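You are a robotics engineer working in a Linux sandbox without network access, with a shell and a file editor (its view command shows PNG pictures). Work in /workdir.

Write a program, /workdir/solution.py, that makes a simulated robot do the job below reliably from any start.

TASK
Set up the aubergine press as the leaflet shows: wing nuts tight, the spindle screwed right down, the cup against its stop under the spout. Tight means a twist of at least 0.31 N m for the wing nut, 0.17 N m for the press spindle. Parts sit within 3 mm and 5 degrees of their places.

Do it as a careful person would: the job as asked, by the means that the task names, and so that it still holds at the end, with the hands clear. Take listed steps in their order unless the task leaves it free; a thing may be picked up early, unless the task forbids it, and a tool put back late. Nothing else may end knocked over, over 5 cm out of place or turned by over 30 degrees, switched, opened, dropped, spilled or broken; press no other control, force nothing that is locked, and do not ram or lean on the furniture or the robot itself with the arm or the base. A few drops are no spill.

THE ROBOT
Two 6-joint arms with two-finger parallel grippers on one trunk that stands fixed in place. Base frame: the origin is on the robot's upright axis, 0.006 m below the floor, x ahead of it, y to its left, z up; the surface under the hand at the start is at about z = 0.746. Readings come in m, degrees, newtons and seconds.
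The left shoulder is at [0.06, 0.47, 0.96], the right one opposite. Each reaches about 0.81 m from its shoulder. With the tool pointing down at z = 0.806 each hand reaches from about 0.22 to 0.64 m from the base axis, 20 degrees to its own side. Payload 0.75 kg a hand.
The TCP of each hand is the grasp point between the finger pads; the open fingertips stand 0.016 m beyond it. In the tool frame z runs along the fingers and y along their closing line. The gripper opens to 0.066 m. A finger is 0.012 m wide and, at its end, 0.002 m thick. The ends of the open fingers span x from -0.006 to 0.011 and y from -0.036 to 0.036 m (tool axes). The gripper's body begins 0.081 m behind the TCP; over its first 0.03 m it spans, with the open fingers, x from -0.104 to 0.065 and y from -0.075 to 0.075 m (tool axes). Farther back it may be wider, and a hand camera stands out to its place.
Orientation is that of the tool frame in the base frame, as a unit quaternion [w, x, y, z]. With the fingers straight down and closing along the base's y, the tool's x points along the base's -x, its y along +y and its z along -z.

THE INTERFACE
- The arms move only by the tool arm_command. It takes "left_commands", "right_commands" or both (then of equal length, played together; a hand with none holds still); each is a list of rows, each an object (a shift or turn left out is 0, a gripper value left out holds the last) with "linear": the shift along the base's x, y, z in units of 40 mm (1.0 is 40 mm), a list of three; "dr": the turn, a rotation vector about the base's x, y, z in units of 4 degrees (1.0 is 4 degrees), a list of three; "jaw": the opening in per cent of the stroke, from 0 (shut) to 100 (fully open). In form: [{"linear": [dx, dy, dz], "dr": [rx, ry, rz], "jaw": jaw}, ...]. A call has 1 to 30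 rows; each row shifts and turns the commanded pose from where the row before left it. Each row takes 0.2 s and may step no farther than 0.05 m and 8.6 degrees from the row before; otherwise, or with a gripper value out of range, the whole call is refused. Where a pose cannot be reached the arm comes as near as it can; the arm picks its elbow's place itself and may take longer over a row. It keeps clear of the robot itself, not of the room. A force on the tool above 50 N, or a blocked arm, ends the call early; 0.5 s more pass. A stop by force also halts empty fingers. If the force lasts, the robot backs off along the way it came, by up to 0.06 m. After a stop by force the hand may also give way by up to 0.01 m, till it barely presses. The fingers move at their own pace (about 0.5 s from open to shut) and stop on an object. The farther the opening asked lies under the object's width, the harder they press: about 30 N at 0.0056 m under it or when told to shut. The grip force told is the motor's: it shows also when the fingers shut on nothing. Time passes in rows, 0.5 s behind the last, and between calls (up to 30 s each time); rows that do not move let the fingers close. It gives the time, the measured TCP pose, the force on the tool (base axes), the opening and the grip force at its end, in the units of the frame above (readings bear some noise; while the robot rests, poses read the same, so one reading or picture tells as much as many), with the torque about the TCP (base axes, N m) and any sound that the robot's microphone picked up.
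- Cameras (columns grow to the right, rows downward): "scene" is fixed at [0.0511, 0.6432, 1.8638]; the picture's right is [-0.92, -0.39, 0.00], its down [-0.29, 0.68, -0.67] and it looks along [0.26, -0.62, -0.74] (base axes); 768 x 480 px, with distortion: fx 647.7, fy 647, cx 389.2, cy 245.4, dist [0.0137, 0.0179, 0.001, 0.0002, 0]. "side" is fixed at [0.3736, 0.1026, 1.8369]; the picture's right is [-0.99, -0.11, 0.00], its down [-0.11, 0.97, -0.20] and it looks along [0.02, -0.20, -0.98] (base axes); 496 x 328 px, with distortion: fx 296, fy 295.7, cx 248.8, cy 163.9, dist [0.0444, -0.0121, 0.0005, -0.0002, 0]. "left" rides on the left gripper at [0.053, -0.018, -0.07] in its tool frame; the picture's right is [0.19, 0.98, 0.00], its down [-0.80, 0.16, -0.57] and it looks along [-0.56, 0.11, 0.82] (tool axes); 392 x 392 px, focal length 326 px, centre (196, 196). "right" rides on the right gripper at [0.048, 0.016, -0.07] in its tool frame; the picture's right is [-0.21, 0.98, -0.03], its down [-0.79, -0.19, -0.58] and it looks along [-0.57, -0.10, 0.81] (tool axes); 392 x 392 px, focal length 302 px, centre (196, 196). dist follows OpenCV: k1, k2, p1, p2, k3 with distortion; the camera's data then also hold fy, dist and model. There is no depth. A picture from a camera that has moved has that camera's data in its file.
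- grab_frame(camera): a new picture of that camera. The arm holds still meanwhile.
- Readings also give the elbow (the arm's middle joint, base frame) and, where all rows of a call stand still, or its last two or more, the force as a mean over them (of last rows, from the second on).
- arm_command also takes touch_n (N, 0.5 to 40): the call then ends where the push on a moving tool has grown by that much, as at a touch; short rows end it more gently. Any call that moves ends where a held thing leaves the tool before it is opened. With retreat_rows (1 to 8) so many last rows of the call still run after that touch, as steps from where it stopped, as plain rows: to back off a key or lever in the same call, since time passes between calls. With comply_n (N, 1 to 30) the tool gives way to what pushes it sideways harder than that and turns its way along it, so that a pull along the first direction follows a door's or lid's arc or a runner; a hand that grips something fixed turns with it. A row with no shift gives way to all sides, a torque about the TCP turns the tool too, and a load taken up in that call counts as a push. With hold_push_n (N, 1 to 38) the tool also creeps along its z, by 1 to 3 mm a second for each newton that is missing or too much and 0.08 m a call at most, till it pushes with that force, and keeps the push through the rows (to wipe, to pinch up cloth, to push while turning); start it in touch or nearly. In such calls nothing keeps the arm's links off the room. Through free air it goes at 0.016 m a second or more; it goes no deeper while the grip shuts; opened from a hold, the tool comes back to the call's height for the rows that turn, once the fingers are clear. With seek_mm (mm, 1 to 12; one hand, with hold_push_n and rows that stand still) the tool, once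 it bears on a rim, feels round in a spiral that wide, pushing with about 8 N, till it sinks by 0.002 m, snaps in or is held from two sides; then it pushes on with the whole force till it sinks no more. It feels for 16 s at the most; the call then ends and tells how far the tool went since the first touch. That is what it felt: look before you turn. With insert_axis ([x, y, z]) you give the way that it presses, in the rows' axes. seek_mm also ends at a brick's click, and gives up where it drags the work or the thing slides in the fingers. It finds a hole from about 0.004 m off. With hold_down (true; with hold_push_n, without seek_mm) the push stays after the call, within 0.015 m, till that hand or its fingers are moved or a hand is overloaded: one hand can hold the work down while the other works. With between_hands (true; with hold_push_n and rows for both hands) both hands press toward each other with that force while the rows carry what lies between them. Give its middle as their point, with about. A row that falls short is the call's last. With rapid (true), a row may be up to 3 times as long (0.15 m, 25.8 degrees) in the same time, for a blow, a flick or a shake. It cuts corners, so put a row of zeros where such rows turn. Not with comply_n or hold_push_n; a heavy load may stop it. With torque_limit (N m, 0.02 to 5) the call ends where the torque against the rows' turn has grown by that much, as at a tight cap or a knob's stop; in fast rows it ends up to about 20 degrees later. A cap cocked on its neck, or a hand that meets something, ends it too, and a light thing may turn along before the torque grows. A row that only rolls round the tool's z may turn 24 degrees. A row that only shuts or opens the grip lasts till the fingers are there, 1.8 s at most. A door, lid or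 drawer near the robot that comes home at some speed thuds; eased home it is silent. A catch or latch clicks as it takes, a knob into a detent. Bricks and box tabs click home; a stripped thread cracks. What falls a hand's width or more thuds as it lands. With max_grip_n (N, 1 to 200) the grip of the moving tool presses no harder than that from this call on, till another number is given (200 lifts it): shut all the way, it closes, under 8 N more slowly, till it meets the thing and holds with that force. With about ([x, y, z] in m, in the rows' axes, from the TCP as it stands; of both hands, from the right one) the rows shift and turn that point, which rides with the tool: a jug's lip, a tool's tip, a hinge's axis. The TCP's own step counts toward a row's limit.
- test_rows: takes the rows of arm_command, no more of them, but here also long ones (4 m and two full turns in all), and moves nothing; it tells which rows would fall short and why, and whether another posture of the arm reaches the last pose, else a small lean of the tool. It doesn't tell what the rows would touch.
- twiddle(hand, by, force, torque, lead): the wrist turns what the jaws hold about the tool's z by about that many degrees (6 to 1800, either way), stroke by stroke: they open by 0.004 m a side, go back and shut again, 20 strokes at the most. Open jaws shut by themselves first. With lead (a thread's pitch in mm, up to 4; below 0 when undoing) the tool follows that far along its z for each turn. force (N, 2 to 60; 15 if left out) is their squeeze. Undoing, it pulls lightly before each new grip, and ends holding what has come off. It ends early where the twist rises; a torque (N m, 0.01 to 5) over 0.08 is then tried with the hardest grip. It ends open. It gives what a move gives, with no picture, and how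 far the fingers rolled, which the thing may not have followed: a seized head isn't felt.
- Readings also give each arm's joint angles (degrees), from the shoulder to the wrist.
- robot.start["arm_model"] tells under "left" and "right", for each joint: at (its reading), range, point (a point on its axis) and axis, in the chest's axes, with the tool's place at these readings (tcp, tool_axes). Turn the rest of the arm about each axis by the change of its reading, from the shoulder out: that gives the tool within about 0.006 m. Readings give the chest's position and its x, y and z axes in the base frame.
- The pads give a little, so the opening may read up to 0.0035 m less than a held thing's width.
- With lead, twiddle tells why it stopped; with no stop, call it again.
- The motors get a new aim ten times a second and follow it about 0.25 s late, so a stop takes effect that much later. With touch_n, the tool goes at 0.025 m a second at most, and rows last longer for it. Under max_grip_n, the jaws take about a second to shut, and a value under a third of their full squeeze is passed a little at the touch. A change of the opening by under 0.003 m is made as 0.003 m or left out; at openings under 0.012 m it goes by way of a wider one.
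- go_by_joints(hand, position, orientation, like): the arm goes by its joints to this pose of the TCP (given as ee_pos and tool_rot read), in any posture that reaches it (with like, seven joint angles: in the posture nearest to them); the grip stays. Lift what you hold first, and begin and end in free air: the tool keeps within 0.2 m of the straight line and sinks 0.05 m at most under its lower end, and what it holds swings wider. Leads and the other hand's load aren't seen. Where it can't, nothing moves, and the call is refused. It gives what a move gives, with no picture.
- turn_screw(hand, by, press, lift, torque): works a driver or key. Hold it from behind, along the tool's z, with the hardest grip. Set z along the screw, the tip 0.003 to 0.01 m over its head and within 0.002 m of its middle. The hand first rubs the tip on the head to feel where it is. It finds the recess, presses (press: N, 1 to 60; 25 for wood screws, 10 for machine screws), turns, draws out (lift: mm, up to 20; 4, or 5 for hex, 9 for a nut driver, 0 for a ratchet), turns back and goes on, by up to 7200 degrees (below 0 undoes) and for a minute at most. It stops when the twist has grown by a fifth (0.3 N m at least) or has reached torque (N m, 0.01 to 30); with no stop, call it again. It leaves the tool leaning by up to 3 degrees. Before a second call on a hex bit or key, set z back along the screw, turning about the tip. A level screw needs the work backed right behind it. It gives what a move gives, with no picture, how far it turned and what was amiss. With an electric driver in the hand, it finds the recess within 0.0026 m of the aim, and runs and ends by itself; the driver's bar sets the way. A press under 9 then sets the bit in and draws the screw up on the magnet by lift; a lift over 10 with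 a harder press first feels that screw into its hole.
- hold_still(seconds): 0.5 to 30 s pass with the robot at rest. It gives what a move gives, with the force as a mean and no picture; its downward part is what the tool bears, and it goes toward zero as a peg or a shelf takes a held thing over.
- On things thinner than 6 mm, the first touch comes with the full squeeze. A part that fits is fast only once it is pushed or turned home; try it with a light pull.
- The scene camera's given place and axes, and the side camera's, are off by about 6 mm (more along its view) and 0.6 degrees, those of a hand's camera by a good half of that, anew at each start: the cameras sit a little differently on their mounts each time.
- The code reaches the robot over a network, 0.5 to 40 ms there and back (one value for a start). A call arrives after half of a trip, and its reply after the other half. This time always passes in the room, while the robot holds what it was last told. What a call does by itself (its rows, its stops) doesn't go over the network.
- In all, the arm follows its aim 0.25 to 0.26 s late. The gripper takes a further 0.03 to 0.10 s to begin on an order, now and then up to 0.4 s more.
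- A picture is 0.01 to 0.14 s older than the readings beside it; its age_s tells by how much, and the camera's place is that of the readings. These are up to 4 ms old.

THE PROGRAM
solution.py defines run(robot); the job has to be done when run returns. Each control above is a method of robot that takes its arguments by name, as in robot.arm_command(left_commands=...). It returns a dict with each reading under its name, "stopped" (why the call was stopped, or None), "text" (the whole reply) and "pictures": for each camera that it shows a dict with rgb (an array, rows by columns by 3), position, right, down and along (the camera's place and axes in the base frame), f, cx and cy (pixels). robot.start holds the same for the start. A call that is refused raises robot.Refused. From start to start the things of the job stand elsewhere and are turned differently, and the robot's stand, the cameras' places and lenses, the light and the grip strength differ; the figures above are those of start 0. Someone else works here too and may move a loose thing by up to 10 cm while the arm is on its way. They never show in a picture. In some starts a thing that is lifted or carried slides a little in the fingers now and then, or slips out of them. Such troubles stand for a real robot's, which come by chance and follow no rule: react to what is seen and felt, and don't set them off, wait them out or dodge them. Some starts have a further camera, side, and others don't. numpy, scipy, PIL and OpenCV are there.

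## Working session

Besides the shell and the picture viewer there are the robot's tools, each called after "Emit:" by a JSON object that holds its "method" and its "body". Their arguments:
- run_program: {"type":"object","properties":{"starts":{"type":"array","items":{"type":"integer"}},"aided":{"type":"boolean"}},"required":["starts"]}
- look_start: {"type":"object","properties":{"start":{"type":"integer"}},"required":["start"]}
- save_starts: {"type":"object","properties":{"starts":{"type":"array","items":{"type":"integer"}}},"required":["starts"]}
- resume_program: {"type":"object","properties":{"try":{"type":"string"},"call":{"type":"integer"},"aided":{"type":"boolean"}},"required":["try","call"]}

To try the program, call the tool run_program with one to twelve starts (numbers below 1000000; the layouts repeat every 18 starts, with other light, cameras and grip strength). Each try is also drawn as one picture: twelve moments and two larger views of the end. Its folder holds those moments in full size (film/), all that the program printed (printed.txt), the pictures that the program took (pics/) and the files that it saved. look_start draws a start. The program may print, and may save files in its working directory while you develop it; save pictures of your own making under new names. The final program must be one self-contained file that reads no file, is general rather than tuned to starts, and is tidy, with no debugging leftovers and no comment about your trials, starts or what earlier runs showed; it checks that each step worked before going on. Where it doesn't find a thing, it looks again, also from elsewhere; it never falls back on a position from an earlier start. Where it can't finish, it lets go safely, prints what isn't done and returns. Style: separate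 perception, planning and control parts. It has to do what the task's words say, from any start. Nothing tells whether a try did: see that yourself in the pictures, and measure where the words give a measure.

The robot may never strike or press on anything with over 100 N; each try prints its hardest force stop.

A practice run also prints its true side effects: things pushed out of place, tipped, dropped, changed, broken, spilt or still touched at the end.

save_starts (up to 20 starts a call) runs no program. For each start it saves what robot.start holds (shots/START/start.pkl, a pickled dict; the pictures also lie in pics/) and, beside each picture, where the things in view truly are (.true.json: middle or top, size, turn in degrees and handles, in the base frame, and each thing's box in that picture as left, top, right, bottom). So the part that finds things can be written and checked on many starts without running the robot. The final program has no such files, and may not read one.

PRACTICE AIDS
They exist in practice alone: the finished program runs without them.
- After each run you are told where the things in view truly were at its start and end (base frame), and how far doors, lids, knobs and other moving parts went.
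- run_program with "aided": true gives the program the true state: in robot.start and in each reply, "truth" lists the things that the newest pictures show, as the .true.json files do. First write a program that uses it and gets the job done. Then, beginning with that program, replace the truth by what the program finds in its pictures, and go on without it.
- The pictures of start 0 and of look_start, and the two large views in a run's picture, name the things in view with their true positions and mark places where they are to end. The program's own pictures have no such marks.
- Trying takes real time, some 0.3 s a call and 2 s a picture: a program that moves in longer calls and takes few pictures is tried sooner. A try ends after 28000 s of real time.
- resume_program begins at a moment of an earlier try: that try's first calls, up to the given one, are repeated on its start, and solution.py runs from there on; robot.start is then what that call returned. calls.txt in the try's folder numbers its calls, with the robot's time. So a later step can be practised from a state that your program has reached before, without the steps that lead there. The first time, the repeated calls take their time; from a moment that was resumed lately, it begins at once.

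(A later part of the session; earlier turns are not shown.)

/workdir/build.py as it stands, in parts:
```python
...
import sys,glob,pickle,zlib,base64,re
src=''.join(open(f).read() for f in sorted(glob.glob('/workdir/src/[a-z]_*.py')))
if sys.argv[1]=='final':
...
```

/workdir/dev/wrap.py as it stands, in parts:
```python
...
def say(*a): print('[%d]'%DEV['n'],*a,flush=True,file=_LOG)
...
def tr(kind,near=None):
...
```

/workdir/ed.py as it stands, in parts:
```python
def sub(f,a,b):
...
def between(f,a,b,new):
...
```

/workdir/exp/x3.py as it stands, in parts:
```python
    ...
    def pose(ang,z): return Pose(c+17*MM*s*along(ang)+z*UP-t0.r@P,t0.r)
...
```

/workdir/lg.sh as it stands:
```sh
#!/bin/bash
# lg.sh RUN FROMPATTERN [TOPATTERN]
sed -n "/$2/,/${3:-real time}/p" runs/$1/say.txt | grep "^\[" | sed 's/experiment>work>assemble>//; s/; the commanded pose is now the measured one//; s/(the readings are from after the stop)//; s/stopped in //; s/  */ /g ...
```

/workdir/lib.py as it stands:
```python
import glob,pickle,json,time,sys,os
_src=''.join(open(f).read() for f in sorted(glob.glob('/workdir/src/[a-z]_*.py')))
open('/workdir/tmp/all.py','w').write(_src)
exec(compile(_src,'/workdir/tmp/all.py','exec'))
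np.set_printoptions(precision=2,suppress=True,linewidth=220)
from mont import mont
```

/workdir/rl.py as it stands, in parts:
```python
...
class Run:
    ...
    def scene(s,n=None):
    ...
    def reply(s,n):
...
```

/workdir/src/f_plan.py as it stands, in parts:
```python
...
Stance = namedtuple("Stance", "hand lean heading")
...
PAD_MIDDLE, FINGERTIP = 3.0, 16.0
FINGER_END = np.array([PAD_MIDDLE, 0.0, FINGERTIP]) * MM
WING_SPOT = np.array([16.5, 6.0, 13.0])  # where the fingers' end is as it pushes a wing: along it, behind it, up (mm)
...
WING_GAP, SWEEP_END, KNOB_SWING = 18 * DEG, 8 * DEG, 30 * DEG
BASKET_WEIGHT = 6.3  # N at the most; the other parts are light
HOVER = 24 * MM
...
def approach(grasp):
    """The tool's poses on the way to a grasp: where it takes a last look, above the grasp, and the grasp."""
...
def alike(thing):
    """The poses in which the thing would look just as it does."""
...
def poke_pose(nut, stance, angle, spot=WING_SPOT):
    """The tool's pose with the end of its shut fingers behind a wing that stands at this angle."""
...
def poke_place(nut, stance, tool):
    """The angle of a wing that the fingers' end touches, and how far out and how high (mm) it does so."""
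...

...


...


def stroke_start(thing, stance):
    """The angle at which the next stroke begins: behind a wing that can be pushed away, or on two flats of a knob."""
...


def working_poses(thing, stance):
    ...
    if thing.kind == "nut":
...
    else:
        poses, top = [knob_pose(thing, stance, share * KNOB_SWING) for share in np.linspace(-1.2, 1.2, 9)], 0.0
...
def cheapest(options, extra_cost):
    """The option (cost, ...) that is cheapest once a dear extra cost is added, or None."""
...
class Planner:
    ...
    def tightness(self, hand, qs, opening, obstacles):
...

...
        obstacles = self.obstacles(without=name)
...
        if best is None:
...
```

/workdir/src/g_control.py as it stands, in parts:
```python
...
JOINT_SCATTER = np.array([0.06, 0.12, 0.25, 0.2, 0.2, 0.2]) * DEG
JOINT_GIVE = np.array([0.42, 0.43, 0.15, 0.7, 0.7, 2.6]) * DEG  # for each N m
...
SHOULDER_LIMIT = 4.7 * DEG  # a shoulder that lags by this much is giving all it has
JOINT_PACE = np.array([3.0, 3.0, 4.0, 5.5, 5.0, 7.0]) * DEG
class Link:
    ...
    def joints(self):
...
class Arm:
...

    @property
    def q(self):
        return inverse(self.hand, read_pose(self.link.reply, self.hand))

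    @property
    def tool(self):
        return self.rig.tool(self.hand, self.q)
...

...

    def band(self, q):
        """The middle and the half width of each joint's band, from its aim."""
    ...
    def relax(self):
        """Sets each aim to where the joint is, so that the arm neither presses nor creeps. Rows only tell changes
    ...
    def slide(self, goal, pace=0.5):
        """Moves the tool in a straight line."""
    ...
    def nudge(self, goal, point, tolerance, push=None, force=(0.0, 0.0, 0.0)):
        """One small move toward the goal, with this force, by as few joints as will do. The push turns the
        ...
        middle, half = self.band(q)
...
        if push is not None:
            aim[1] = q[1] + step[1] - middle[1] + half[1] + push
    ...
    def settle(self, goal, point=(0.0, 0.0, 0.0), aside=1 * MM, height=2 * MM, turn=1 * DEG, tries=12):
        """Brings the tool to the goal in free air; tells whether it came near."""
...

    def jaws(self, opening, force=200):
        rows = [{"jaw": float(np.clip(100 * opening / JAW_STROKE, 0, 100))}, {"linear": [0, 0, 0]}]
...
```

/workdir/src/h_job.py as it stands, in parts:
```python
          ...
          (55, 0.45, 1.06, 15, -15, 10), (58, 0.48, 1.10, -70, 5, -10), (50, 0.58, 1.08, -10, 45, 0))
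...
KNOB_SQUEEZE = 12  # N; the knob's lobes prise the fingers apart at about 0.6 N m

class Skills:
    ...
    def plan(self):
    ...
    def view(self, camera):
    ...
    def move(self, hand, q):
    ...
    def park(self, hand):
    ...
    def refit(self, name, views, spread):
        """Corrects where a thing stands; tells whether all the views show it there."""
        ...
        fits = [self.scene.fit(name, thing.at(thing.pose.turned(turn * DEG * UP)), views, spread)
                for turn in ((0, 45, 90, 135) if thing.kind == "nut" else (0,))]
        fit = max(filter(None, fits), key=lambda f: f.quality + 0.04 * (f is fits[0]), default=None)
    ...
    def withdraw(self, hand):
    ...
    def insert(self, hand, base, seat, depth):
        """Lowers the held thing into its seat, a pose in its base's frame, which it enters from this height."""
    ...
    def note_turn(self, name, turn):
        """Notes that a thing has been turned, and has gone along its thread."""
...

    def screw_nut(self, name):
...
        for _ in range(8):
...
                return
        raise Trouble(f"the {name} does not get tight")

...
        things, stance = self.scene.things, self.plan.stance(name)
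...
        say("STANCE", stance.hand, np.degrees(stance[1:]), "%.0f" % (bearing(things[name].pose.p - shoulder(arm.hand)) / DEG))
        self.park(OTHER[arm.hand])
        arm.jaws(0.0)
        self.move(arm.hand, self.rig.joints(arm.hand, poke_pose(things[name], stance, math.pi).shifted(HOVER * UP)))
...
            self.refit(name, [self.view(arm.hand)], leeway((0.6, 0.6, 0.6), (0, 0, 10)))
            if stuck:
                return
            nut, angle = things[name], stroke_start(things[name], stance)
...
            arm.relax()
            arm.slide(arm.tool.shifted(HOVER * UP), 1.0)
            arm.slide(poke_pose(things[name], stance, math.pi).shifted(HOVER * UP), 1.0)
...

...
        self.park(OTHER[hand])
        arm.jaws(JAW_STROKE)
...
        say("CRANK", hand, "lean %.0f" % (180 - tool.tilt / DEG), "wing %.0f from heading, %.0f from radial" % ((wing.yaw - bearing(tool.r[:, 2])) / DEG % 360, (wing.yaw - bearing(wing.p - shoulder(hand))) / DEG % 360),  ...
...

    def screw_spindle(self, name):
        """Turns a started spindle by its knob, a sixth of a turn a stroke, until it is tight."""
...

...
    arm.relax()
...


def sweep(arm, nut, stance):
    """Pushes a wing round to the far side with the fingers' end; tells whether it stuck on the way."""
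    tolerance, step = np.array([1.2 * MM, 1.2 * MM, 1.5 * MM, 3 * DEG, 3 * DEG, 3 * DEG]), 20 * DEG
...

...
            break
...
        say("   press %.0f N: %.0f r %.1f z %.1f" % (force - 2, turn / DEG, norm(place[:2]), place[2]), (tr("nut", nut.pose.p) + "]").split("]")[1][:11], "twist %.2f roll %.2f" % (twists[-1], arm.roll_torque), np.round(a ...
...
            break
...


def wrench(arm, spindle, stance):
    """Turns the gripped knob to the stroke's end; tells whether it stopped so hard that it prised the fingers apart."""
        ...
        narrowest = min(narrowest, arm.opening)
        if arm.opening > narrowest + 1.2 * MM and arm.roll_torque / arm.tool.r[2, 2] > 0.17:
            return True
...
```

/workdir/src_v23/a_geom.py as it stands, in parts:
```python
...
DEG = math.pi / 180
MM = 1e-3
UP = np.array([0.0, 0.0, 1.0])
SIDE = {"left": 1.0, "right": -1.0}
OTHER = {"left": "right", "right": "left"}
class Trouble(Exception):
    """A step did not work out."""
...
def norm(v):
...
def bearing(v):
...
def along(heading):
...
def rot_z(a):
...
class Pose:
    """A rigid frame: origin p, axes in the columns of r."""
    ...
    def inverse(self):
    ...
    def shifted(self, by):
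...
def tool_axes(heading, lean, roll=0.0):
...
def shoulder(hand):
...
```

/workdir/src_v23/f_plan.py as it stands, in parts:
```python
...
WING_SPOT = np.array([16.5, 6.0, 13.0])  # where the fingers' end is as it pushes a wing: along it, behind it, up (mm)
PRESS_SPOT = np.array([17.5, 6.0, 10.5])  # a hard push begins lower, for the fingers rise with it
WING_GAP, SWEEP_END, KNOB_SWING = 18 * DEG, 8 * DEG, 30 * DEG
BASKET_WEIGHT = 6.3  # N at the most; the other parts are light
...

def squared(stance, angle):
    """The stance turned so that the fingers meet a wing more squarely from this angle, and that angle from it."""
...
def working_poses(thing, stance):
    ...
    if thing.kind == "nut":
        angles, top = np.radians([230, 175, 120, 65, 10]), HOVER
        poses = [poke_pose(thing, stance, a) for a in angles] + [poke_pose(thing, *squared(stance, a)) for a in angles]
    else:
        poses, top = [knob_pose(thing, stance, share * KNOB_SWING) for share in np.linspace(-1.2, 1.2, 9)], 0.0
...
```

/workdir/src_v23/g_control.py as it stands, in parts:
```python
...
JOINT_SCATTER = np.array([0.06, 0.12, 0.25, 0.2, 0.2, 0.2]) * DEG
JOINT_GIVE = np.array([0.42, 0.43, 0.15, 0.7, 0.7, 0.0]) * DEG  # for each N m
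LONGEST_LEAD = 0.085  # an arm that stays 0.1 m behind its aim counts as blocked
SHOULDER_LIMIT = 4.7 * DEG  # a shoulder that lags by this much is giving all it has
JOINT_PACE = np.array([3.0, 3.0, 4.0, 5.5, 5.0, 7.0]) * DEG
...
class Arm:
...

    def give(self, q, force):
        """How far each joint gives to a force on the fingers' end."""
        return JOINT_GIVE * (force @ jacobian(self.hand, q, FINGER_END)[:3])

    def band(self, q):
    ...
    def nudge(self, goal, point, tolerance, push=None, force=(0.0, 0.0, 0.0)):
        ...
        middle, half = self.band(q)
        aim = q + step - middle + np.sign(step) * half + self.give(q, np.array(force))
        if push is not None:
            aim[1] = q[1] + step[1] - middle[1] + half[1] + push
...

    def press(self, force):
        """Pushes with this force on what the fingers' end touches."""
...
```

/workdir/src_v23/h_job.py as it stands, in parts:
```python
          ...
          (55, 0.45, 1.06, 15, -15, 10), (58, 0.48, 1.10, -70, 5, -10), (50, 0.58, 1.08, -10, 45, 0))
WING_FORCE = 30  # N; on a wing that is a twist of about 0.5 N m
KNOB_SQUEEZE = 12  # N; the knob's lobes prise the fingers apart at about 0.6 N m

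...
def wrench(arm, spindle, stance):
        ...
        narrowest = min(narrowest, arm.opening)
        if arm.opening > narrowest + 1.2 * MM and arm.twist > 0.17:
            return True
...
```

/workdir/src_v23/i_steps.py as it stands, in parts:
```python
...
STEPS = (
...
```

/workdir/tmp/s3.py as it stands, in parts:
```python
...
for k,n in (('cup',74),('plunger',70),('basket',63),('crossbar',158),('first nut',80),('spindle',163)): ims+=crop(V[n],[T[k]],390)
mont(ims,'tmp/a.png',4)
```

```bash
cd /workdir && cp -r src src_v23 && cat > tmp/edit_crank.py <<'EOF'
import sys; sys.path.insert(0,'/workdir')
from ed import *
sub('f','''PRESS_SPOT = np.array([17.5, 6.0, 10.5])  # a hard push begins lower, for the fingers rise with it
''','''PRESS_SPOT = np.array([18.0, 2.2, 14.0])  # where a finger's edge meets a wing to force it on (mm)
''')
between('f','def squared(stance, angle):','def stroke_start','''def finger_edge(axes):
    """The front corner of the lower one of the open fingers, in the frame of a tool with these axes."""
    return np.array([-2.5, math.copysign(34, -axes[2, 1]), FINGERTIP]) * MM


def crank_pose(nut, stance):
    """The tool's pose with the edge of one open finger on the wing that lies along the nut's x axis. The finger is
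    then a crank on the wrist, so the wrist's torque tells how hard it pushes."""
    way = nut.pose.yaw - 90 * DEG - stance.heading
    axes = tool_axes(stance.heading, stance.lean, -math.atan2(math.sin(way), math.cos(way) * math.cos(stance.lean)))
    return Pose(nut.point(*PRESS_SPOT) - axes @ finger_edge(axes), axes)


''')
sub('f','''        angles, top = np.radians([230, 175, 120, 65, 10]), HOVER
        poses = [poke_pose(thing, stance, a) for a in angles] + [poke_pose(thing, *squared(stance, a)) for a in angles]
''','''        poses, top = [poke_pose(thing, stance, angle * DEG) for angle in range(10, 231, 55)], HOVER
''')
s=open('/workdir/src/f_plan.py').read()
s+='''
    def crank(self, name):
        """How best to force a nut on: the hand, the nut's pose with the wing to push along x, and the tool's pose."""
        nut, options = self.scene.things[name], []
        for hand, wing, lean, turn in itertools.product(SIDE, alike(nut), range(24, 65, 4), range(-30, 31, 10)):
            stance = Stance(hand, lean * DEG, bearing(wing.p - shoulder(hand)) + turn * DEG)
            angle = (wing.yaw - stance.heading) / DEG % 360
            if 45 < angle < 190:
                tool = crank_pose(nut.at(wing), stance)
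                qs = [self.rig.joints(hand, pose) for pose in approach(tool)]
                cost = max(map(strain, qs)) + 0.025 * lean + 0.005 * abs(turn) + 0.015 * abs(angle - 160)
                options.append((cost, qs, hand, wing, tool))
        obstacles = self.obstacles(without=name)
        best = cheapest(options, lambda qs, hand, *_: self.tightness(hand, qs, JAW_STROKE, obstacles))
        if best is None:
            raise Trouble(f"no hand can tighten the {name}")
        return best[2:]
'''
open('/workdir/src/f_plan.py','w').write(s)

sub('g','0.7, 0.7, 0.0]) * DEG','0.7, 0.7, 2.6]) * DEG')
sub('g','''LONGEST_LEAD = 0.085  # an arm that stays 0.1 m behind its aim counts as blocked
''','''LONGEST_LEAD = 5.5 * DEG  # an arm that stays much farther behind its aim counts as blocked
''')
sub('g','''    def give(self, q, force):
        """How far each joint gives to a force on the fingers' end."""
        return JOINT_GIVE * (force @ jacobian(self.hand, q, FINGER_END)[:3])
''','''    def give(self, q, force, point=FINGER_END):
        """How far each joint gives to a force on this point of the tool."""
        return JOINT_GIVE * (force @ jacobian(self.hand, q, point)[:3])
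''')
sub('g','''        aim = q + step - middle + np.sign(step) * half + self.give(q, np.array(force))
''','''        lead = np.clip(self.give(q, np.array(force), point), -LONGEST_LEAD, LONGEST_LEAD)
        aim = q + step - middle + np.sign(step) * half + lead
''')
between('g','    def press(self, force):','    def jaws','')
between('g','''    @property
    def twist''','    def give','''    @property
    def roll_torque(self):
        """The torque on the tool about the fingers' direction; the joint that rolls them has next to no friction."""
        return self.tool.r[:, 2] @ self.link.reply[self.hand + "_ft_torque"]

''')
sub('h','arm.twist > 0.17','arm.roll_torque / arm.tool.r[2, 2] > 0.17')
sub('h','''WING_FORCE = 30  # N; on a wing that is a twist of about 0.5 N m
''','''NUT_TWIST = 0.31  # N m
''')
between('h','    def screw_nut(self, name):','    def screw_spindle','''    def screw_nut(self, name):
        """Runs a started nut down and forces it on until it is tight."""
        for _ in range(8):
            self.run_down(name)
            if self.force_on(name):
                return
        raise Trouble(f"the {name} does not get tight")

    def run_down(self, name):
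        """Pushes a nut round by its wings, half a turn a stroke, until it sticks."""
        things, stance = self.scene.things, self.plan.stance(name)
        arm, stuck = self.arms[stance.hand], False
        say("STANCE", stance.hand, np.degrees(stance[1:]), "%.0f" % (bearing(things[name].pose.p - shoulder(arm.hand)) / DEG))
        self.park(OTHER[arm.hand])
        arm.jaws(0.0)
        self.move(arm.hand, self.rig.joints(arm.hand, poke_pose(things[name], stance, math.pi).shifted(HOVER * UP)))
        for _ in range(30):
            self.refit(name, [self.view(arm.hand)], leeway((0.6, 0.6, 0.6), (0, 0, 10)))
            if stuck:
                return
            nut, angle = things[name], stroke_start(things[name], stance)
            say("STROKE", "%.0f" % (angle / DEG), nut.pose.p / MM, "%.0f" % (nut.pose.yaw / DEG % 180), tr("nut", nut.pose.p))
            set_down(arm, poke_pose(nut, stance, angle), FINGER_END)
            stuck = sweep(arm, nut, stance)
            self.note_turn(name, poke_place(nut, stance, arm.tool)[0] - angle + WING_GAP)
            arm.relax()
            arm.slide(arm.tool.shifted(HOVER * UP), 1.0)
            arm.slide(poke_pose(things[name], stance, math.pi).shifted(HOVER * UP), 1.0)
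        raise Trouble(f"the {name} does not go down")

    def force_on(self, name):
        """Tightens a nut that has come down on its seat; tells whether that worked."""
        things, (hand, wing, tool) = self.scene.things, self.plan.crank(name)
        arm, things[name] = self.arms[hand], things[name].at(wing)
        self.park(OTHER[hand])
        arm.jaws(JAW_STROKE)
        self.move(hand, self.rig.joints(hand, approach(tool)[1]))
        self.refit(name, [self.view(hand)], leeway((1, 1, 0.6), (0, 0, 3)))
        nut, tool = things[name], things[name].pose @ (wing.inverse() @ tool)
        say("CRANK", hand, "lean %.0f" % (180 - tool.tilt / DEG), "wing %.0f from heading, %.0f from radial" % ((wing.yaw - bearing(tool.r[:, 2])) / DEG % 360, (wing.yaw - bearing(wing.p - shoulder(hand))) / DEG % 360), "%.0f" % (nut.pose.yaw / DEG % 180), tr("nut", nut.pose.p))
        set_down(arm, tool.shifted(8 * MM * wing.r[:, 1]), finger_edge(tool.r))
        arm.settle(tool.shifted(1.5 * MM * wing.r[:, 1]), finger_edge(tool.r), 1 * MM, 1.2 * MM, 3 * DEG, 5)
        arm.relax()
        twist = press_home(arm, nut, finger_edge(tool.r))
        say("TWIST %.2f" % twist, bool(self.view(hand)))
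        arm.relax()
        self.withdraw(hand)
        return twist > 1.1 * NUT_TWIST

''')
between('h','def sweep(arm','    """Pushes a wing round','''def set_down(arm, pose, point):
    """Brings the tool down from above, so that this point of it is where the pose has it."""
    arm.slide(pose.shifted(HOVER * UP), 1.0)
    arm.relax()
    arm.slide(pose)
    arm.settle(pose, point, 1.5 * MM, 2 * MM, 3 * DEG, 4)


def sweep(arm, nut, stance):
''')
between('h','def press_home(','def wrench','''def press_home(arm, nut, edge):
    """Pushes ever harder on a wing with a finger's edge; gives the twist that the nut has borne at the least."""
    tolerance, twists = np.array([1 * MM, 1 * MM, 1.2 * MM, 3 * DEG, 3 * DEG, 3 * DEG]), [0.0, 0.0]
    for force in range(2, 46, 2):
        place = nut.own(arm.tool @ edge)
        turn, stray = bearing(place) - bearing(PRESS_SPOT), norm(place[:2]) - norm(PRESS_SPOT[:2])
        if not (-40 * DEG < turn < 15 * DEG and abs(stray) < 5 and abs(place[2] - PRESS_SPOT[2]) < 6):
            break
        way, face = nut.pose.yaw + 0.6 * turn - 90 * DEG, -arm.tool.r[:, 0]  # the fingers bend by the rest of the turn
        share = face @ along(way) + 0.2 * abs(face[2])  # friction up or down the wing may add to the torque
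        twists.append(-arm.roll_torque / edge[1] / share * norm(place[:2]) * nut.scale * MM)
        say("   press %.0f N: %.0f r %.1f z %.1f" % (force - 2, turn / DEG, norm(place[:2]), place[2]), (tr("nut", nut.pose.p) + "]").split("]")[1][:11], "twist %.2f roll %.2f" % (twists[-1], arm.roll_torque), np.round(arm.link.reply[arm.hand + "_force"] @ rot_z(way + math.pi)), (arm.aim + arm.band(arm.q)[0] - arm.q) / DEG)
        if np.mean(twists[-3:]) > 1.3 * NUT_TWIST:
            break
        spot = nut.point(*rot_z(turn - 3 * DEG) @ PRESS_SPOT)
        arm.nudge(arm.tool.shifted(spot - arm.tool @ edge), edge, tolerance, force=force * along(way - 3 * DEG * stray))
    return np.convolve(twists, np.ones(3) / 3).max()


''')
EOF
cat ed.py; python3 tmp/edit_crank.py && cat > exp/n1.py <<'EOF'
def experiment(j):
    name=[s.name for s in STEPS if s.name in j.scene.loose][0]
    for h,a in j.arms.items(): a.relax()
    for k in range(2):
        say('=====',name,k); j.run_down(name); say('OK',j.force_on(name))
    j.clear_hands()
EOF
python3 build.py n1 022_start28 1126
```

```text
def sub(f,a,b):
    f=[g for g in __import__('glob').glob('/workdir/src/%s_*.py'%f)][0] if len(f)==1 else f
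    s=open(f).read(); assert s.count(a)==1,(f,a,s.count(a)); open(f,'w').write(s.replace(a,b))
def between(f,a,b,new):
    f=[g for g in __import__('glob').glob('/workdir/src/%s_*.py'%f)][0] if len(f)==1 else f
    s=open(f).read(); assert s.count(a)==1,(f,a,s.count(a)); i=s.index(a); j=s.index(b,i+1) if b else len(s); open(f,'w').write(s[:i]+new+s[j:])
1126 arm_command experiment>work>assemble>tighten>screw_nut>slide>persist><lambda>>travel>follow
ATTR? {'detectAndCompute', '_replace', 'pt'}
```

```bash
cd /workdir && python3 - <<'EOF'
from ed import *
sub('h','(0, 45, 90, 135) if','(0, 45, -45, 90) if')
EOF
python3 build.py n1 022_start28 1126
```

```text
1126 arm_command experiment>work>assemble>tighten>screw_nut>slide>persist><lambda>>travel>follow
ATTR? {'_replace', 'detectAndCompute', 'pt'}
```

Emit:
{"method": "resume_program", "body": {"try": "022_start28", "call": 1126, "aided": true}}

```text
start 28: the program ran to its end; ended at 1861 s after 81 calls; force stops 0; side effects: none; picture: runs/026_start28/film.png
truly, at the start (base frame, m): press basket middle [0.449, 0.197, 0.775], turned -118.0 degrees; wooden plunger middle [0.621, 0.241, 0.759], turned -88.0 degrees; spacer tube middle [0.552, -0.236, 0.841], turned 58.0 degrees; spacer tube middle [0.577, -0.255, 0.841], turned -81.0 degrees; crossbar middle [0.442, -0.301, 0.746], turned -97.0 degrees; drip cup middle [0.715, 0.271, 0.756], turned -59.0 degrees; wing nut middle [0.428, 0.324, 0.748], turned -102.0 degrees; wing nut middle [0.643, 0.345, 0.748], turned -124.0 degrees; press spindle middle [0.613, -0.332, 0.787], turned 8.0 degrees
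truly, at the end (base frame, m): press basket middle [0.577, -0.006, 0.843], turned -46.0 degrees; wooden plunger middle [0.577, -0.006, 0.876], turned -60.0 degrees; spacer tube middle [0.581, 0.08, 0.826], turned -168.0 degrees; spacer tube middle [0.576, -0.09, 0.826], turned -62.0 degrees; crossbar middle [0.578, -0.005, 0.908], turned -92.0 degrees; drip cup middle [0.715, 0.271, 0.756], turned -59.0 degrees; wing nut middle [0.575, -0.09, 0.924], turned 142.0 degrees; wing nut middle [0.581, 0.08, 0.924], turned 74.0 degrees; press spindle middle [0.613, -0.332, 0.787], turned 8.0 degrees
```

```bash
cd /workdir && r=$(ls runs | tail -1); echo $r; cat runs/$r/say.txt | grep -v "q0.[0-4]" | cut -c1-200; ls runs/$r/pics | grep png
```

```text
026_start28
[1128] ===== second nut 0
[1128] STANCE right [33.   36.49] 36
[1131]   fit#0 nut  [1131] q0.77 n127 d [0.26 0.08 0.45] [ 0.   -0.    4.63]
[1131] STROKE 215 [574.64 -89.48 914.65] 54 [0.575, -0.09, 0.924] yaw -126.0 tilt 0 z [0.913, 0.935]
[1135]    sweep 189 drag 1.0 [16.77 10.51]  yaw -139.0 9
[1136]    sweep 164 drag 1.0 [15.67 14.06]  yaw -155.0 14
[1137]    sweep 156 drag 1.0 [15.48 13.75]  yaw -163.0 6
[1138]    sweep 145 drag 1.9 [15.95 14.29]  yaw -175.0 11
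[1139]    sweep 119 drag 2.5 [15.74 15.92]  yaw 161.0  7
[1140]    sweep 112 drag 2.1 [12.79 13.53]  yaw 157.0  17
[1141]    sweep 109 drag 3.1 [11.41 12.81]  yaw 156.0  18
[1145]   fit#4 nut  [1145] q0.73 n106 d [ 0.63  0.11 -0.19] [0.   0.   9.54]
[1148]   fit#8 nut  [1148] q0.75 n136 d [ 0.37 -0.04  0.43] [-0.    0.    0.61]
[1148] CRANK right lean 40 wing 148 from heading, 119 from radial 156 [0.575, -0.09, 0.924] yaw 156.0 tilt 0 z [0.913, 0.934]
[1154]    press 0 N: 3 r 17.6 z 14.8  yaw 156.0  twist 0.02 roll -0.04 [-7.  4. -0.] [ 0.03  0.11 -0.19 -0.07  0.22 -0.01]
[1155]    press 2 N: -5 r 19.5 z 15.2  yaw 156.0  twist 0.07 roll -0.13 [-5.  2.  0.] [ 0.12 -0.1   0.1   0.29 -0.19  0.18]
[1156]    press 4 N: -7 r 18.1 z 13.7  yaw 156.0  twist 0.06 roll -0.12 [13. -4.  3.] [ 0.39  1.27 -0.25  0.02 -0.66  0.86]
[1157]    press 6 N: -7 r 17.0 z 13.5  yaw 156.0  twist 0.14 roll -0.29 [-6.  5.  2.] [ 0.73 -0.09 -0.33  0.45 -0.55  1.27]
[1158]    press 8 N: -7 r 16.8 z 13.6  yaw 156.0  twist 0.16 roll -0.33 [1. 4. 1.] [ 1.28 -0.14 -0.19  0.27 -1.14  1.43]
[1159]    press 10 N: -10 r 17.6 z 13.3  yaw 154.0  twist 0.21 roll -0.42 [8. 3. 0.] [ 1.53 -0.11 -0.46  0.21 -1.07  1.79]
[1160]    press 12 N: -12 r 15.4 z 14.2  yaw 152.0  twist 0.24 roll -0.55 [-2.  7.  4.] [ 1.46 -0.16 -0.49  0.73 -1.14  2.28]
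[1161]    press 14 N: -13 r 16.1 z 14.2  yaw 152.0  twist 0.22 roll -0.47 [11.  5.  1.] [ 2.15 -0.21 -0.41  0.61 -1.87  1.94]
[1162]    press 16 N: -15 r 16.8 z 14.4  yaw 150.0  twist 0.26 roll -0.53 [10.  4.  1.] [ 2.25 -0.2  -0.58  0.45 -1.89  2.29]
[1163]    press 18 N: -17 r 17.5 z 14.5  yaw 148.0  twist 0.41 roll -0.79 [8. 4. 3.] [ 1.89 -0.25 -0.65  0.99 -2.29  2.45]
[1164]    press 20 N: -19 r 17.6 z 14.4  yaw 146.0  twist 0.38 roll -0.72 [6. 4. 5.] [ 1.87 -0.29 -0.75  0.57 -2.44  2.95]
[1165]    press 22 N: -23 r 17.9 z 14.4  yaw 144.0  twist 0.49 roll -0.90 [12.  4.  2.] [ 1.86 -0.4  -0.73  0.51 -2.74  3.01]
[1166] TWIST 0.43 True
[1169] OK True
[1169] ===== second nut 1
[1169] STANCE right [33.   36.43] 36
[1172]   fit#12 nut  [1172] q0.75 n120 d [-0.45 -0.14 -0.79] [  0.     0.   -12.24]
[1172] STROKE 125 [575.2  -89.55 913.83] 144 [0.575, -0.09, 0.924] yaw 144.0 tilt 0 z [0.913, 0.934]
[1176]    sweep 107 drag 1.0 [18.94 13.06]  yaw 144.0  3
[1177]    sweep 98 drag 1.0 [11.47 10.69]  yaw 144.0  9
[1181]   fit#16 nut  [1181] q0.75 n110 d [ 0.41  0.39 -0.28] [0.   0.   8.52]
[1181]   fit#17 nut  [1181] q0.55 n99 d [ 0.37  0.34 -0.17] [  0.     0.   -21.62]
[1184]   fit#20 nut  [1184] q0.78 n136 d [0.65 0.13 0.46] [0.   0.   0.76]
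[1184] CRANK right lean 36 wing 135 from heading, 106 from radial 143 [0.575, -0.09, 0.924] yaw 144.0 tilt 0 z [0.913, 0.934]
[1190]    press 0 N: 4 r 18.8 z 14.6  yaw 144.0  twist 0.03 roll -0.06 [-9.  2.  0.] [ 0.03 -0.07  0.14 -0.04 -0.06  0.07]
[1191]    press 2 N: -3 r 19.0 z 15.4  yaw 144.0  twist 0.00 roll -0.01 [-17.   3.   3.] [ 0.14 -0.09  0.07 -0.07 -0.04  0.29]
[1192]    press 4 N: -4 r 17.9 z 14.7  yaw 144.0  twist 0.05 roll -0.10 [11. -2.  3.] [ 0.27  1.45 -0.48 -0.04 -0.07  0.97]
[1193]    press 6 N: -5 r 17.8 z 14.5  yaw 144.0  twist 0.13 roll -0.27 [19. -2. -4.] [ 0.38 -0.25  0.08  0.09 -1.14  1.22]
[1194]    press 8 N: -6 r 16.1 z 15.2  yaw 144.0  twist 0.15 roll -0.33 [-4.  2.  3.] [ 0.61 -0.02 -0.47  0.5  -0.73  1.31]
[1195]    press 10 N: -7 r 17.4 z 14.8  yaw 144.0  twist 0.22 roll -0.45 [-2.  2.  3.] [ 0.84 -0.19 -0.28  0.79 -1.41  1.04]
[1196]    press 12 N: -6 r 15.2 z 14.9  yaw 144.0  twist 0.24 roll -0.56 [-2.  4.  5.] [ 1.05 -0.17 -0.45  0.43 -1.37  1.96]
[1197]    press 14 N: -7 r 18.1 z 14.0  yaw 144.0  twist 0.36 roll -0.69 [8. 3. 2.] [ 1.4  -0.18 -0.56  0.54 -1.75  2.04]
[1198]    press 16 N: -7 r 14.0 z 14.5  yaw 143.0  twist 0.24 roll -0.59 [1. 4. 4.] [ 1.21 -0.28 -0.51  0.36 -1.91  2.49]
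[1199]    press 18 N: -8 r 17.8 z 13.0  yaw 143.0  twist 0.38 roll -0.73 [18.  6.  2.] [ 2.19 -0.19 -0.96  0.79 -1.98  2.54]
[1200]    press 20 N: -9 r 14.6 z 13.6  yaw 143.0  twist 0.35 roll -0.82 [10.  4.  3.] [ 1.34 -0.41 -0.52  0.62 -2.54  3.47]
[1201]    press 22 N: -9 r 16.9 z 13.5  yaw 143.0  twist 0.43 roll -0.88 [20.  5.  3.] [ 2.41 -0.27 -0.83  0.71 -2.96  3.35]
[1202]    press 24 N: -10 r 18.0 z 13.3  yaw 142.0  twist 0.46 roll -0.86 [28.  3.  1.] [ 1.77 -0.44 -0.74  0.47 -3.28  3.48]
[1203] TWIST 0.41 True
[1206] OK True
[1207] real time 118 s, cpu 1 s
1194_right.png
1208_right.png
1211_right.png
1229_right.png
1235_right.png
1244_right.png
1247_right.png
1266_right.png
```

```bash
cd /workdir && python3 - <<'EOF'
from PIL import Image
ims=[Image.open(f'runs/026_start28/pics/{n}_right.png') for n in (1211,1229,1266)]
o=Image.new('RGB',(392*3,392))
for i,m in enumerate(ims): o.paste(m,(392*i,0))
o.save('tmp/a.png')
from ed import *
sub('h','along(way - 3 * DEG * stray)','along(way - 1.3 * DEG * stray)')
EOF
for r in 21 22 24 26 35; do echo "== $r"; ./lg.sh 022_start$r "===== first nut" "===== spindle" | grep -E "STANCE|STROKE" | awk '/STANCE/{print; f=0} /STROKE True/{if(!f){print p; print; f=1}} {p=$0}' | cut -c1-100; done
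```

```text
== 21
[587] STANCE left [ 51. -42.18] -42
[822] STROKE False 240 [566.8 10.62 921.57] 159 [0.567, 0.009, 0.932] yaw -20.0 tilt 0 z [0.921, 0.9
[838] STROKE True 153 [566.92 10.75 921.22] 76 [0.567, 0.009, 0.932] yaw -105.0 tilt 0 z [0.92, 0.94
[1112] STANCE right [24. 31.68] 32
[1341] STROKE False 221 [ 542.22 -171.97 922.57] 35 [0.543, -0.171, 0.932] yaw 36.0 tilt 0 z [0.921,
[1356] STROKE True 144 [ 542.73 -171.75 922.24] 137 [0.543, -0.171, 0.932] yaw -43.0 tilt 0 z [0.92,
== 22
[663] STANCE right [54. 40.78] 41
[875] STROKE False 243 [591.17 -11.51 927.25] 65 [0.591, -0.013, 0.94] yaw -115.0 tilt 0 z [0.929, 0
[889] STROKE True 215 [591.21 -11.72 927.36] 63 [0.591, -0.013, 0.94] yaw -118.0 tilt 0 z [0.929, 0.
[1007] STANCE right [24. 29.12] 29
[1178] STROKE False 225 [ 561.56 -190.71 929.26] 36 [0.563, -0.192, 0.94] yaw -143.0 tilt 0 z [0.929
[1195] STROKE True 125 [ 561.73 -190.14 928.77] 109 [0.563, -0.192, 0.94] yaw 109.0 tilt 0 z [0.929,
== 24
[397] STANCE left [ 36. -38.38] -38
[654] STROKE False 237 [553.86 78.57 928.2 ] 160 [0.557, 0.078, 0.937] yaw 160.0 tilt 0 z [0.926, 0.
[669] STROKE True 175 [553.96 78.38 927.8 ] 110 [0.557, 0.078, 0.937] yaw 110.0 tilt 0 z [0.925, 0.9
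[793] STANCE right [33. 36.31] 36
[1046] STROKE False 225 [ 555.35 -105.59 927.32] 43 [0.558, -0.105, 0.937] yaw -137.0 tilt 0 z [0.92
[1058] STROKE True 184 [ 555.61 -105.56 927.41] 17 [0.558, -0.105, 0.937] yaw -162.0 tilt 0 z [0.925
== 26
[460] STANCE left [ 45. -42.01] -42
[710] STROKE False 238 [560.95 18.97 917.53] 158 [0.557, 0.016, 0.928] yaw 158.0 tilt 0 z [0.917, 0.
[723] STROKE True 186 [561.1 18.79 917.5 ] 121 [0.557, 0.016, 0.928] yaw 121.0 tilt 0 z [0.917, 0.93
[852] STANCE right [24. 33.15] 33
[1094] STROKE False 226 [ 546.27 -152.3 917.93] 41 [0.541, -0.153, 0.928] yaw -139.0 tilt 0 z [0.917
[1105] STROKE True 191 [ 546.46 -152.53 918.14] 23 [0.541, -0.153, 0.928] yaw -156.0 tilt 0 z [0.917
== 35
[411] STANCE left [ 42. -37.86] -38
[641] STROKE False 113 [569.31 74.07 920.21] 37 [0.569, 0.072, 0.93] yaw -144.0 tilt 0 z [0.919, 0.9
[653] STROKE True 118 [569.22 73.98 920.13] 32 [0.569, 0.072, 0.93] yaw -148.0 tilt 0 z [0.919, 0.94
[918] STANCE right [33. 35.84] 36
[1129] STROKE False 239 [ 565.19 -104.72 920.33] 57 [0.566, -0.105, 0.931] yaw -122.0 tilt 0 z [0.91
[1149] STROKE True 102 [ 565.37 -104.25 919.8 ] 84 [0.566, -0.105, 0.93] yaw 84.0 tilt 0 z [0.919, 0
```

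View /workdir/tmp/a.png

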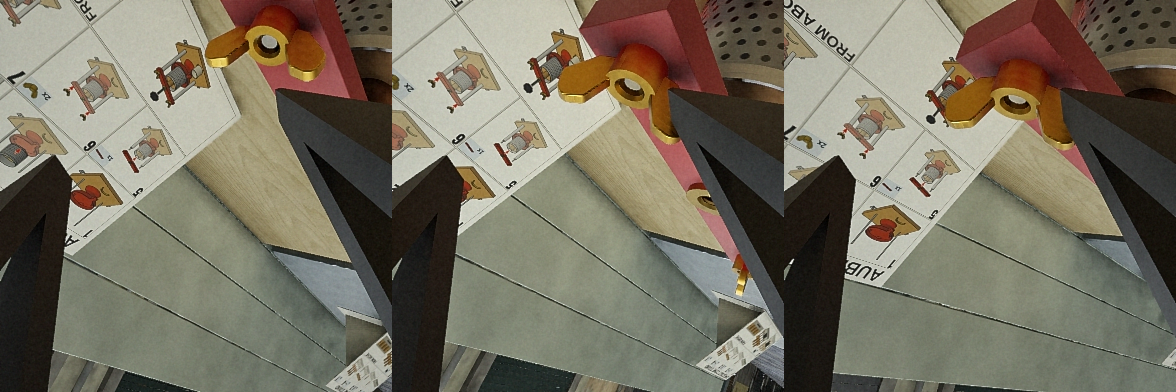

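```bash
cd /workdir && cat tmp/plan.py | head -40; cat py; cat rl.py | head -40
```

```text
from measure import *
def load(s):
    tz,T=pickle.load(open('tmp/layouts.pkl','rb'))[s]
    st=pickle.load(open(f'shots/{s}/start.pkl','rb')); rig=Rig(st); rig.table=tz; sc=Scene(rig)
    for k,p,r,c in T:
        n=k if k not in('tube','nut') else ('second ' if 'first '+k in sc.things else 'first ')+k
        sc.things[n]=Thing(k,Pose(p,r),c)
    return rig,sc,Planner(rig,sc)
def one(s):
    rig,sc,pl=load(s); out=[]; t=time.time()
    for st in STEPS:
        p=place_of(st,sc); o=st.name[-4:]
        for k in range(3):
            cost,leg,spare=pl.carry(st.name,p)
            if cost==math.inf: o+=' -------'; break
            o+=' %s%2d%s %.1f'%(leg.hold.hand[0],round(180-leg.hold.tool.tilt/DEG),'/%d'%leg.hold.grip.turn if leg.hold.grip.turn else '',leg.cost)
            sc.things[st.name]=sc.things[st.name].at(leg.goal)
            if not spare: break
        sc.things[st.name]=sc.things[st.name].at(p.poses[0])
        if PARTS[st.name] in THREADS:
            try: a=pl.stance(st.name); o+=' [%s%.0f %.0f]'%(a.hand[0],a.lean/DEG,(a.heading-bearing(sc.things[st.name].pose.p-shoulder(a.hand)))/DEG)
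            except Trouble: o+=' [-----]'
        out.append(o)
    return '%2d '%s+'|'.join(out)+' %.0fs'%(time.time()-t)
if __name__=='__main__':
    from multiprocessing import Pool
    for l in Pool(2).imap(one,[int(a) for a in sys.argv[1:]] or range(18)): print(l,flush=True)
#!/bin/bash
PYTHONPATH=$PYTHONPATH:/workdir:/workdir/tmp exec python3 "$@"
"""run-log loader"""
from lib import *
def _tp(t): return Thing(t[0],Pose(t[1],t[2]),t[3])
class Run:
    def __init__(s,d):
        s.d=d=sorted(glob.glob(f'/workdir/runs/{d}'))[-1]; L=pickle.load(open(d+'/log.pkl','rb'))
        s.calls={c['n']:c for c in L['calls']}; s.fits=L['fits']; s.vi=L['views']; s.last=max(s.calls); s._v={}
        fs=[f for f in sorted(glob.glob(d+'/pics/*.png'),key=lambda f:int(os.path.basename(f).split('_')[0])) if not os.path.basename(f).startswith('000')]
        ns=[n for n,c in s.calls.items() if c['name']=='grab_frame']; s.files=dict(zip(ns[::-1],fs[::-1]))
    def rig(s,n=None):
        st=s.calls[n or s.last]['state']; r=Rig({'pictures':{}}); r.mounts={k:Pose(*m) for k,m in st['mounts'].items()}; r.errors={k:e.copy() for k,e in st['errors'].items()}; r.table=st['table']; return r
    def scene(s,n=None):
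        st=s.calls[n or s.last]['state']; sc=Scene(s.rig(n)); sc.things={k:_tp(t) for k,t in st['things'].items()}; sc.held={k:_tp(t) for k,t in st['held'].items()}; return sc
    def reply(s,n):
        while 'left_ee_pos' not in s.calls[n]['reply']: n-=1
        return s.calls[n]['reply']
    def q(s,n,h): return inverse(h,read_pose(s.reply(n),h))
    def planner(s,n):
        sc=s.scene(n); p=Planner(sc.rig,sc); p.note_arms({h:s.q(n,h) for h in SIDE},{h:s.reply(n)[h+'_opening'] for h in SIDE}); return p
    def view(s,n,rig=None):
        name,j,o=s.vi[n]; pic={**s.calls[n]['reply']['pictures'][name],'rgb':cv2.imread(s.files[n])[...,::-1]}
        v=(rig or s.rig()).view(name,pic,j,o); v.n=n; return v
    def views(s,a=0,b=10**9,rig=None): rig=rig or s.rig(); return [s.view(n,rig) for n in sorted(s.vi) if a<=n<=b]
    def truth(s,n,name=None):
        T=s.calls[n]['reply'].get('truth') or []
        return [t for t in T if name is None or name in t['name']]
    def show(s,ns,cols=4,sc=1.0,out='tmp/a.png'): mont([cv2.imread(s.files[n]) for n in ns if n in s.files],out,cols,sc,[str(n) for n in ns if n in s.files])
def crop(v,things,size=400,centre=None,rad=None,raw=False,dots=True,others=()):
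    if centre is None:
        p=things[0].surface(); px=v.project(p); ok=v.contains(px,0); px=px[ok] if ok.any() else v.centre[None]+[[-190,-190],[190,190]]; lo,hi=px.min(0),px.max(0); c=(lo+hi)/2; h=(hi-lo).max()*0.6+6
    else: c=v.project(centre); h=rad*v.f/v.pose.local(centre)[2]
    k=size/2/h; M=np.array([[k,0,size/2-k*c[0]],[0,k,size/2-k*c[1]]])
    im=cv2.warpAffine(v.rgb[...,::-1],M,(size,size),flags=cv2.INTER_CUBIC)
    im=(255*np.clip(im*(0.8/np.percentile(v.rgb.max(-1),90)),0,1)**0.75).astype(np.uint8); out=[im.copy()] if raw else []
    for th in things if dots else []:
        p,_=th.outline(v.pose.p)
        for o in list(things)+list(others):
            if o is not th and len(p): p=p[~o.hides(v.pose.p,p)]
        for q in v.project(p)*k+M[:,2]:
            if abs(q).max()<2000: cv2.circle(im,tuple((q*8).round().astype(int)),9,(0,255,0) if th is things[0] else (255,0,255),-1,cv2.LINE_AA,3)
```

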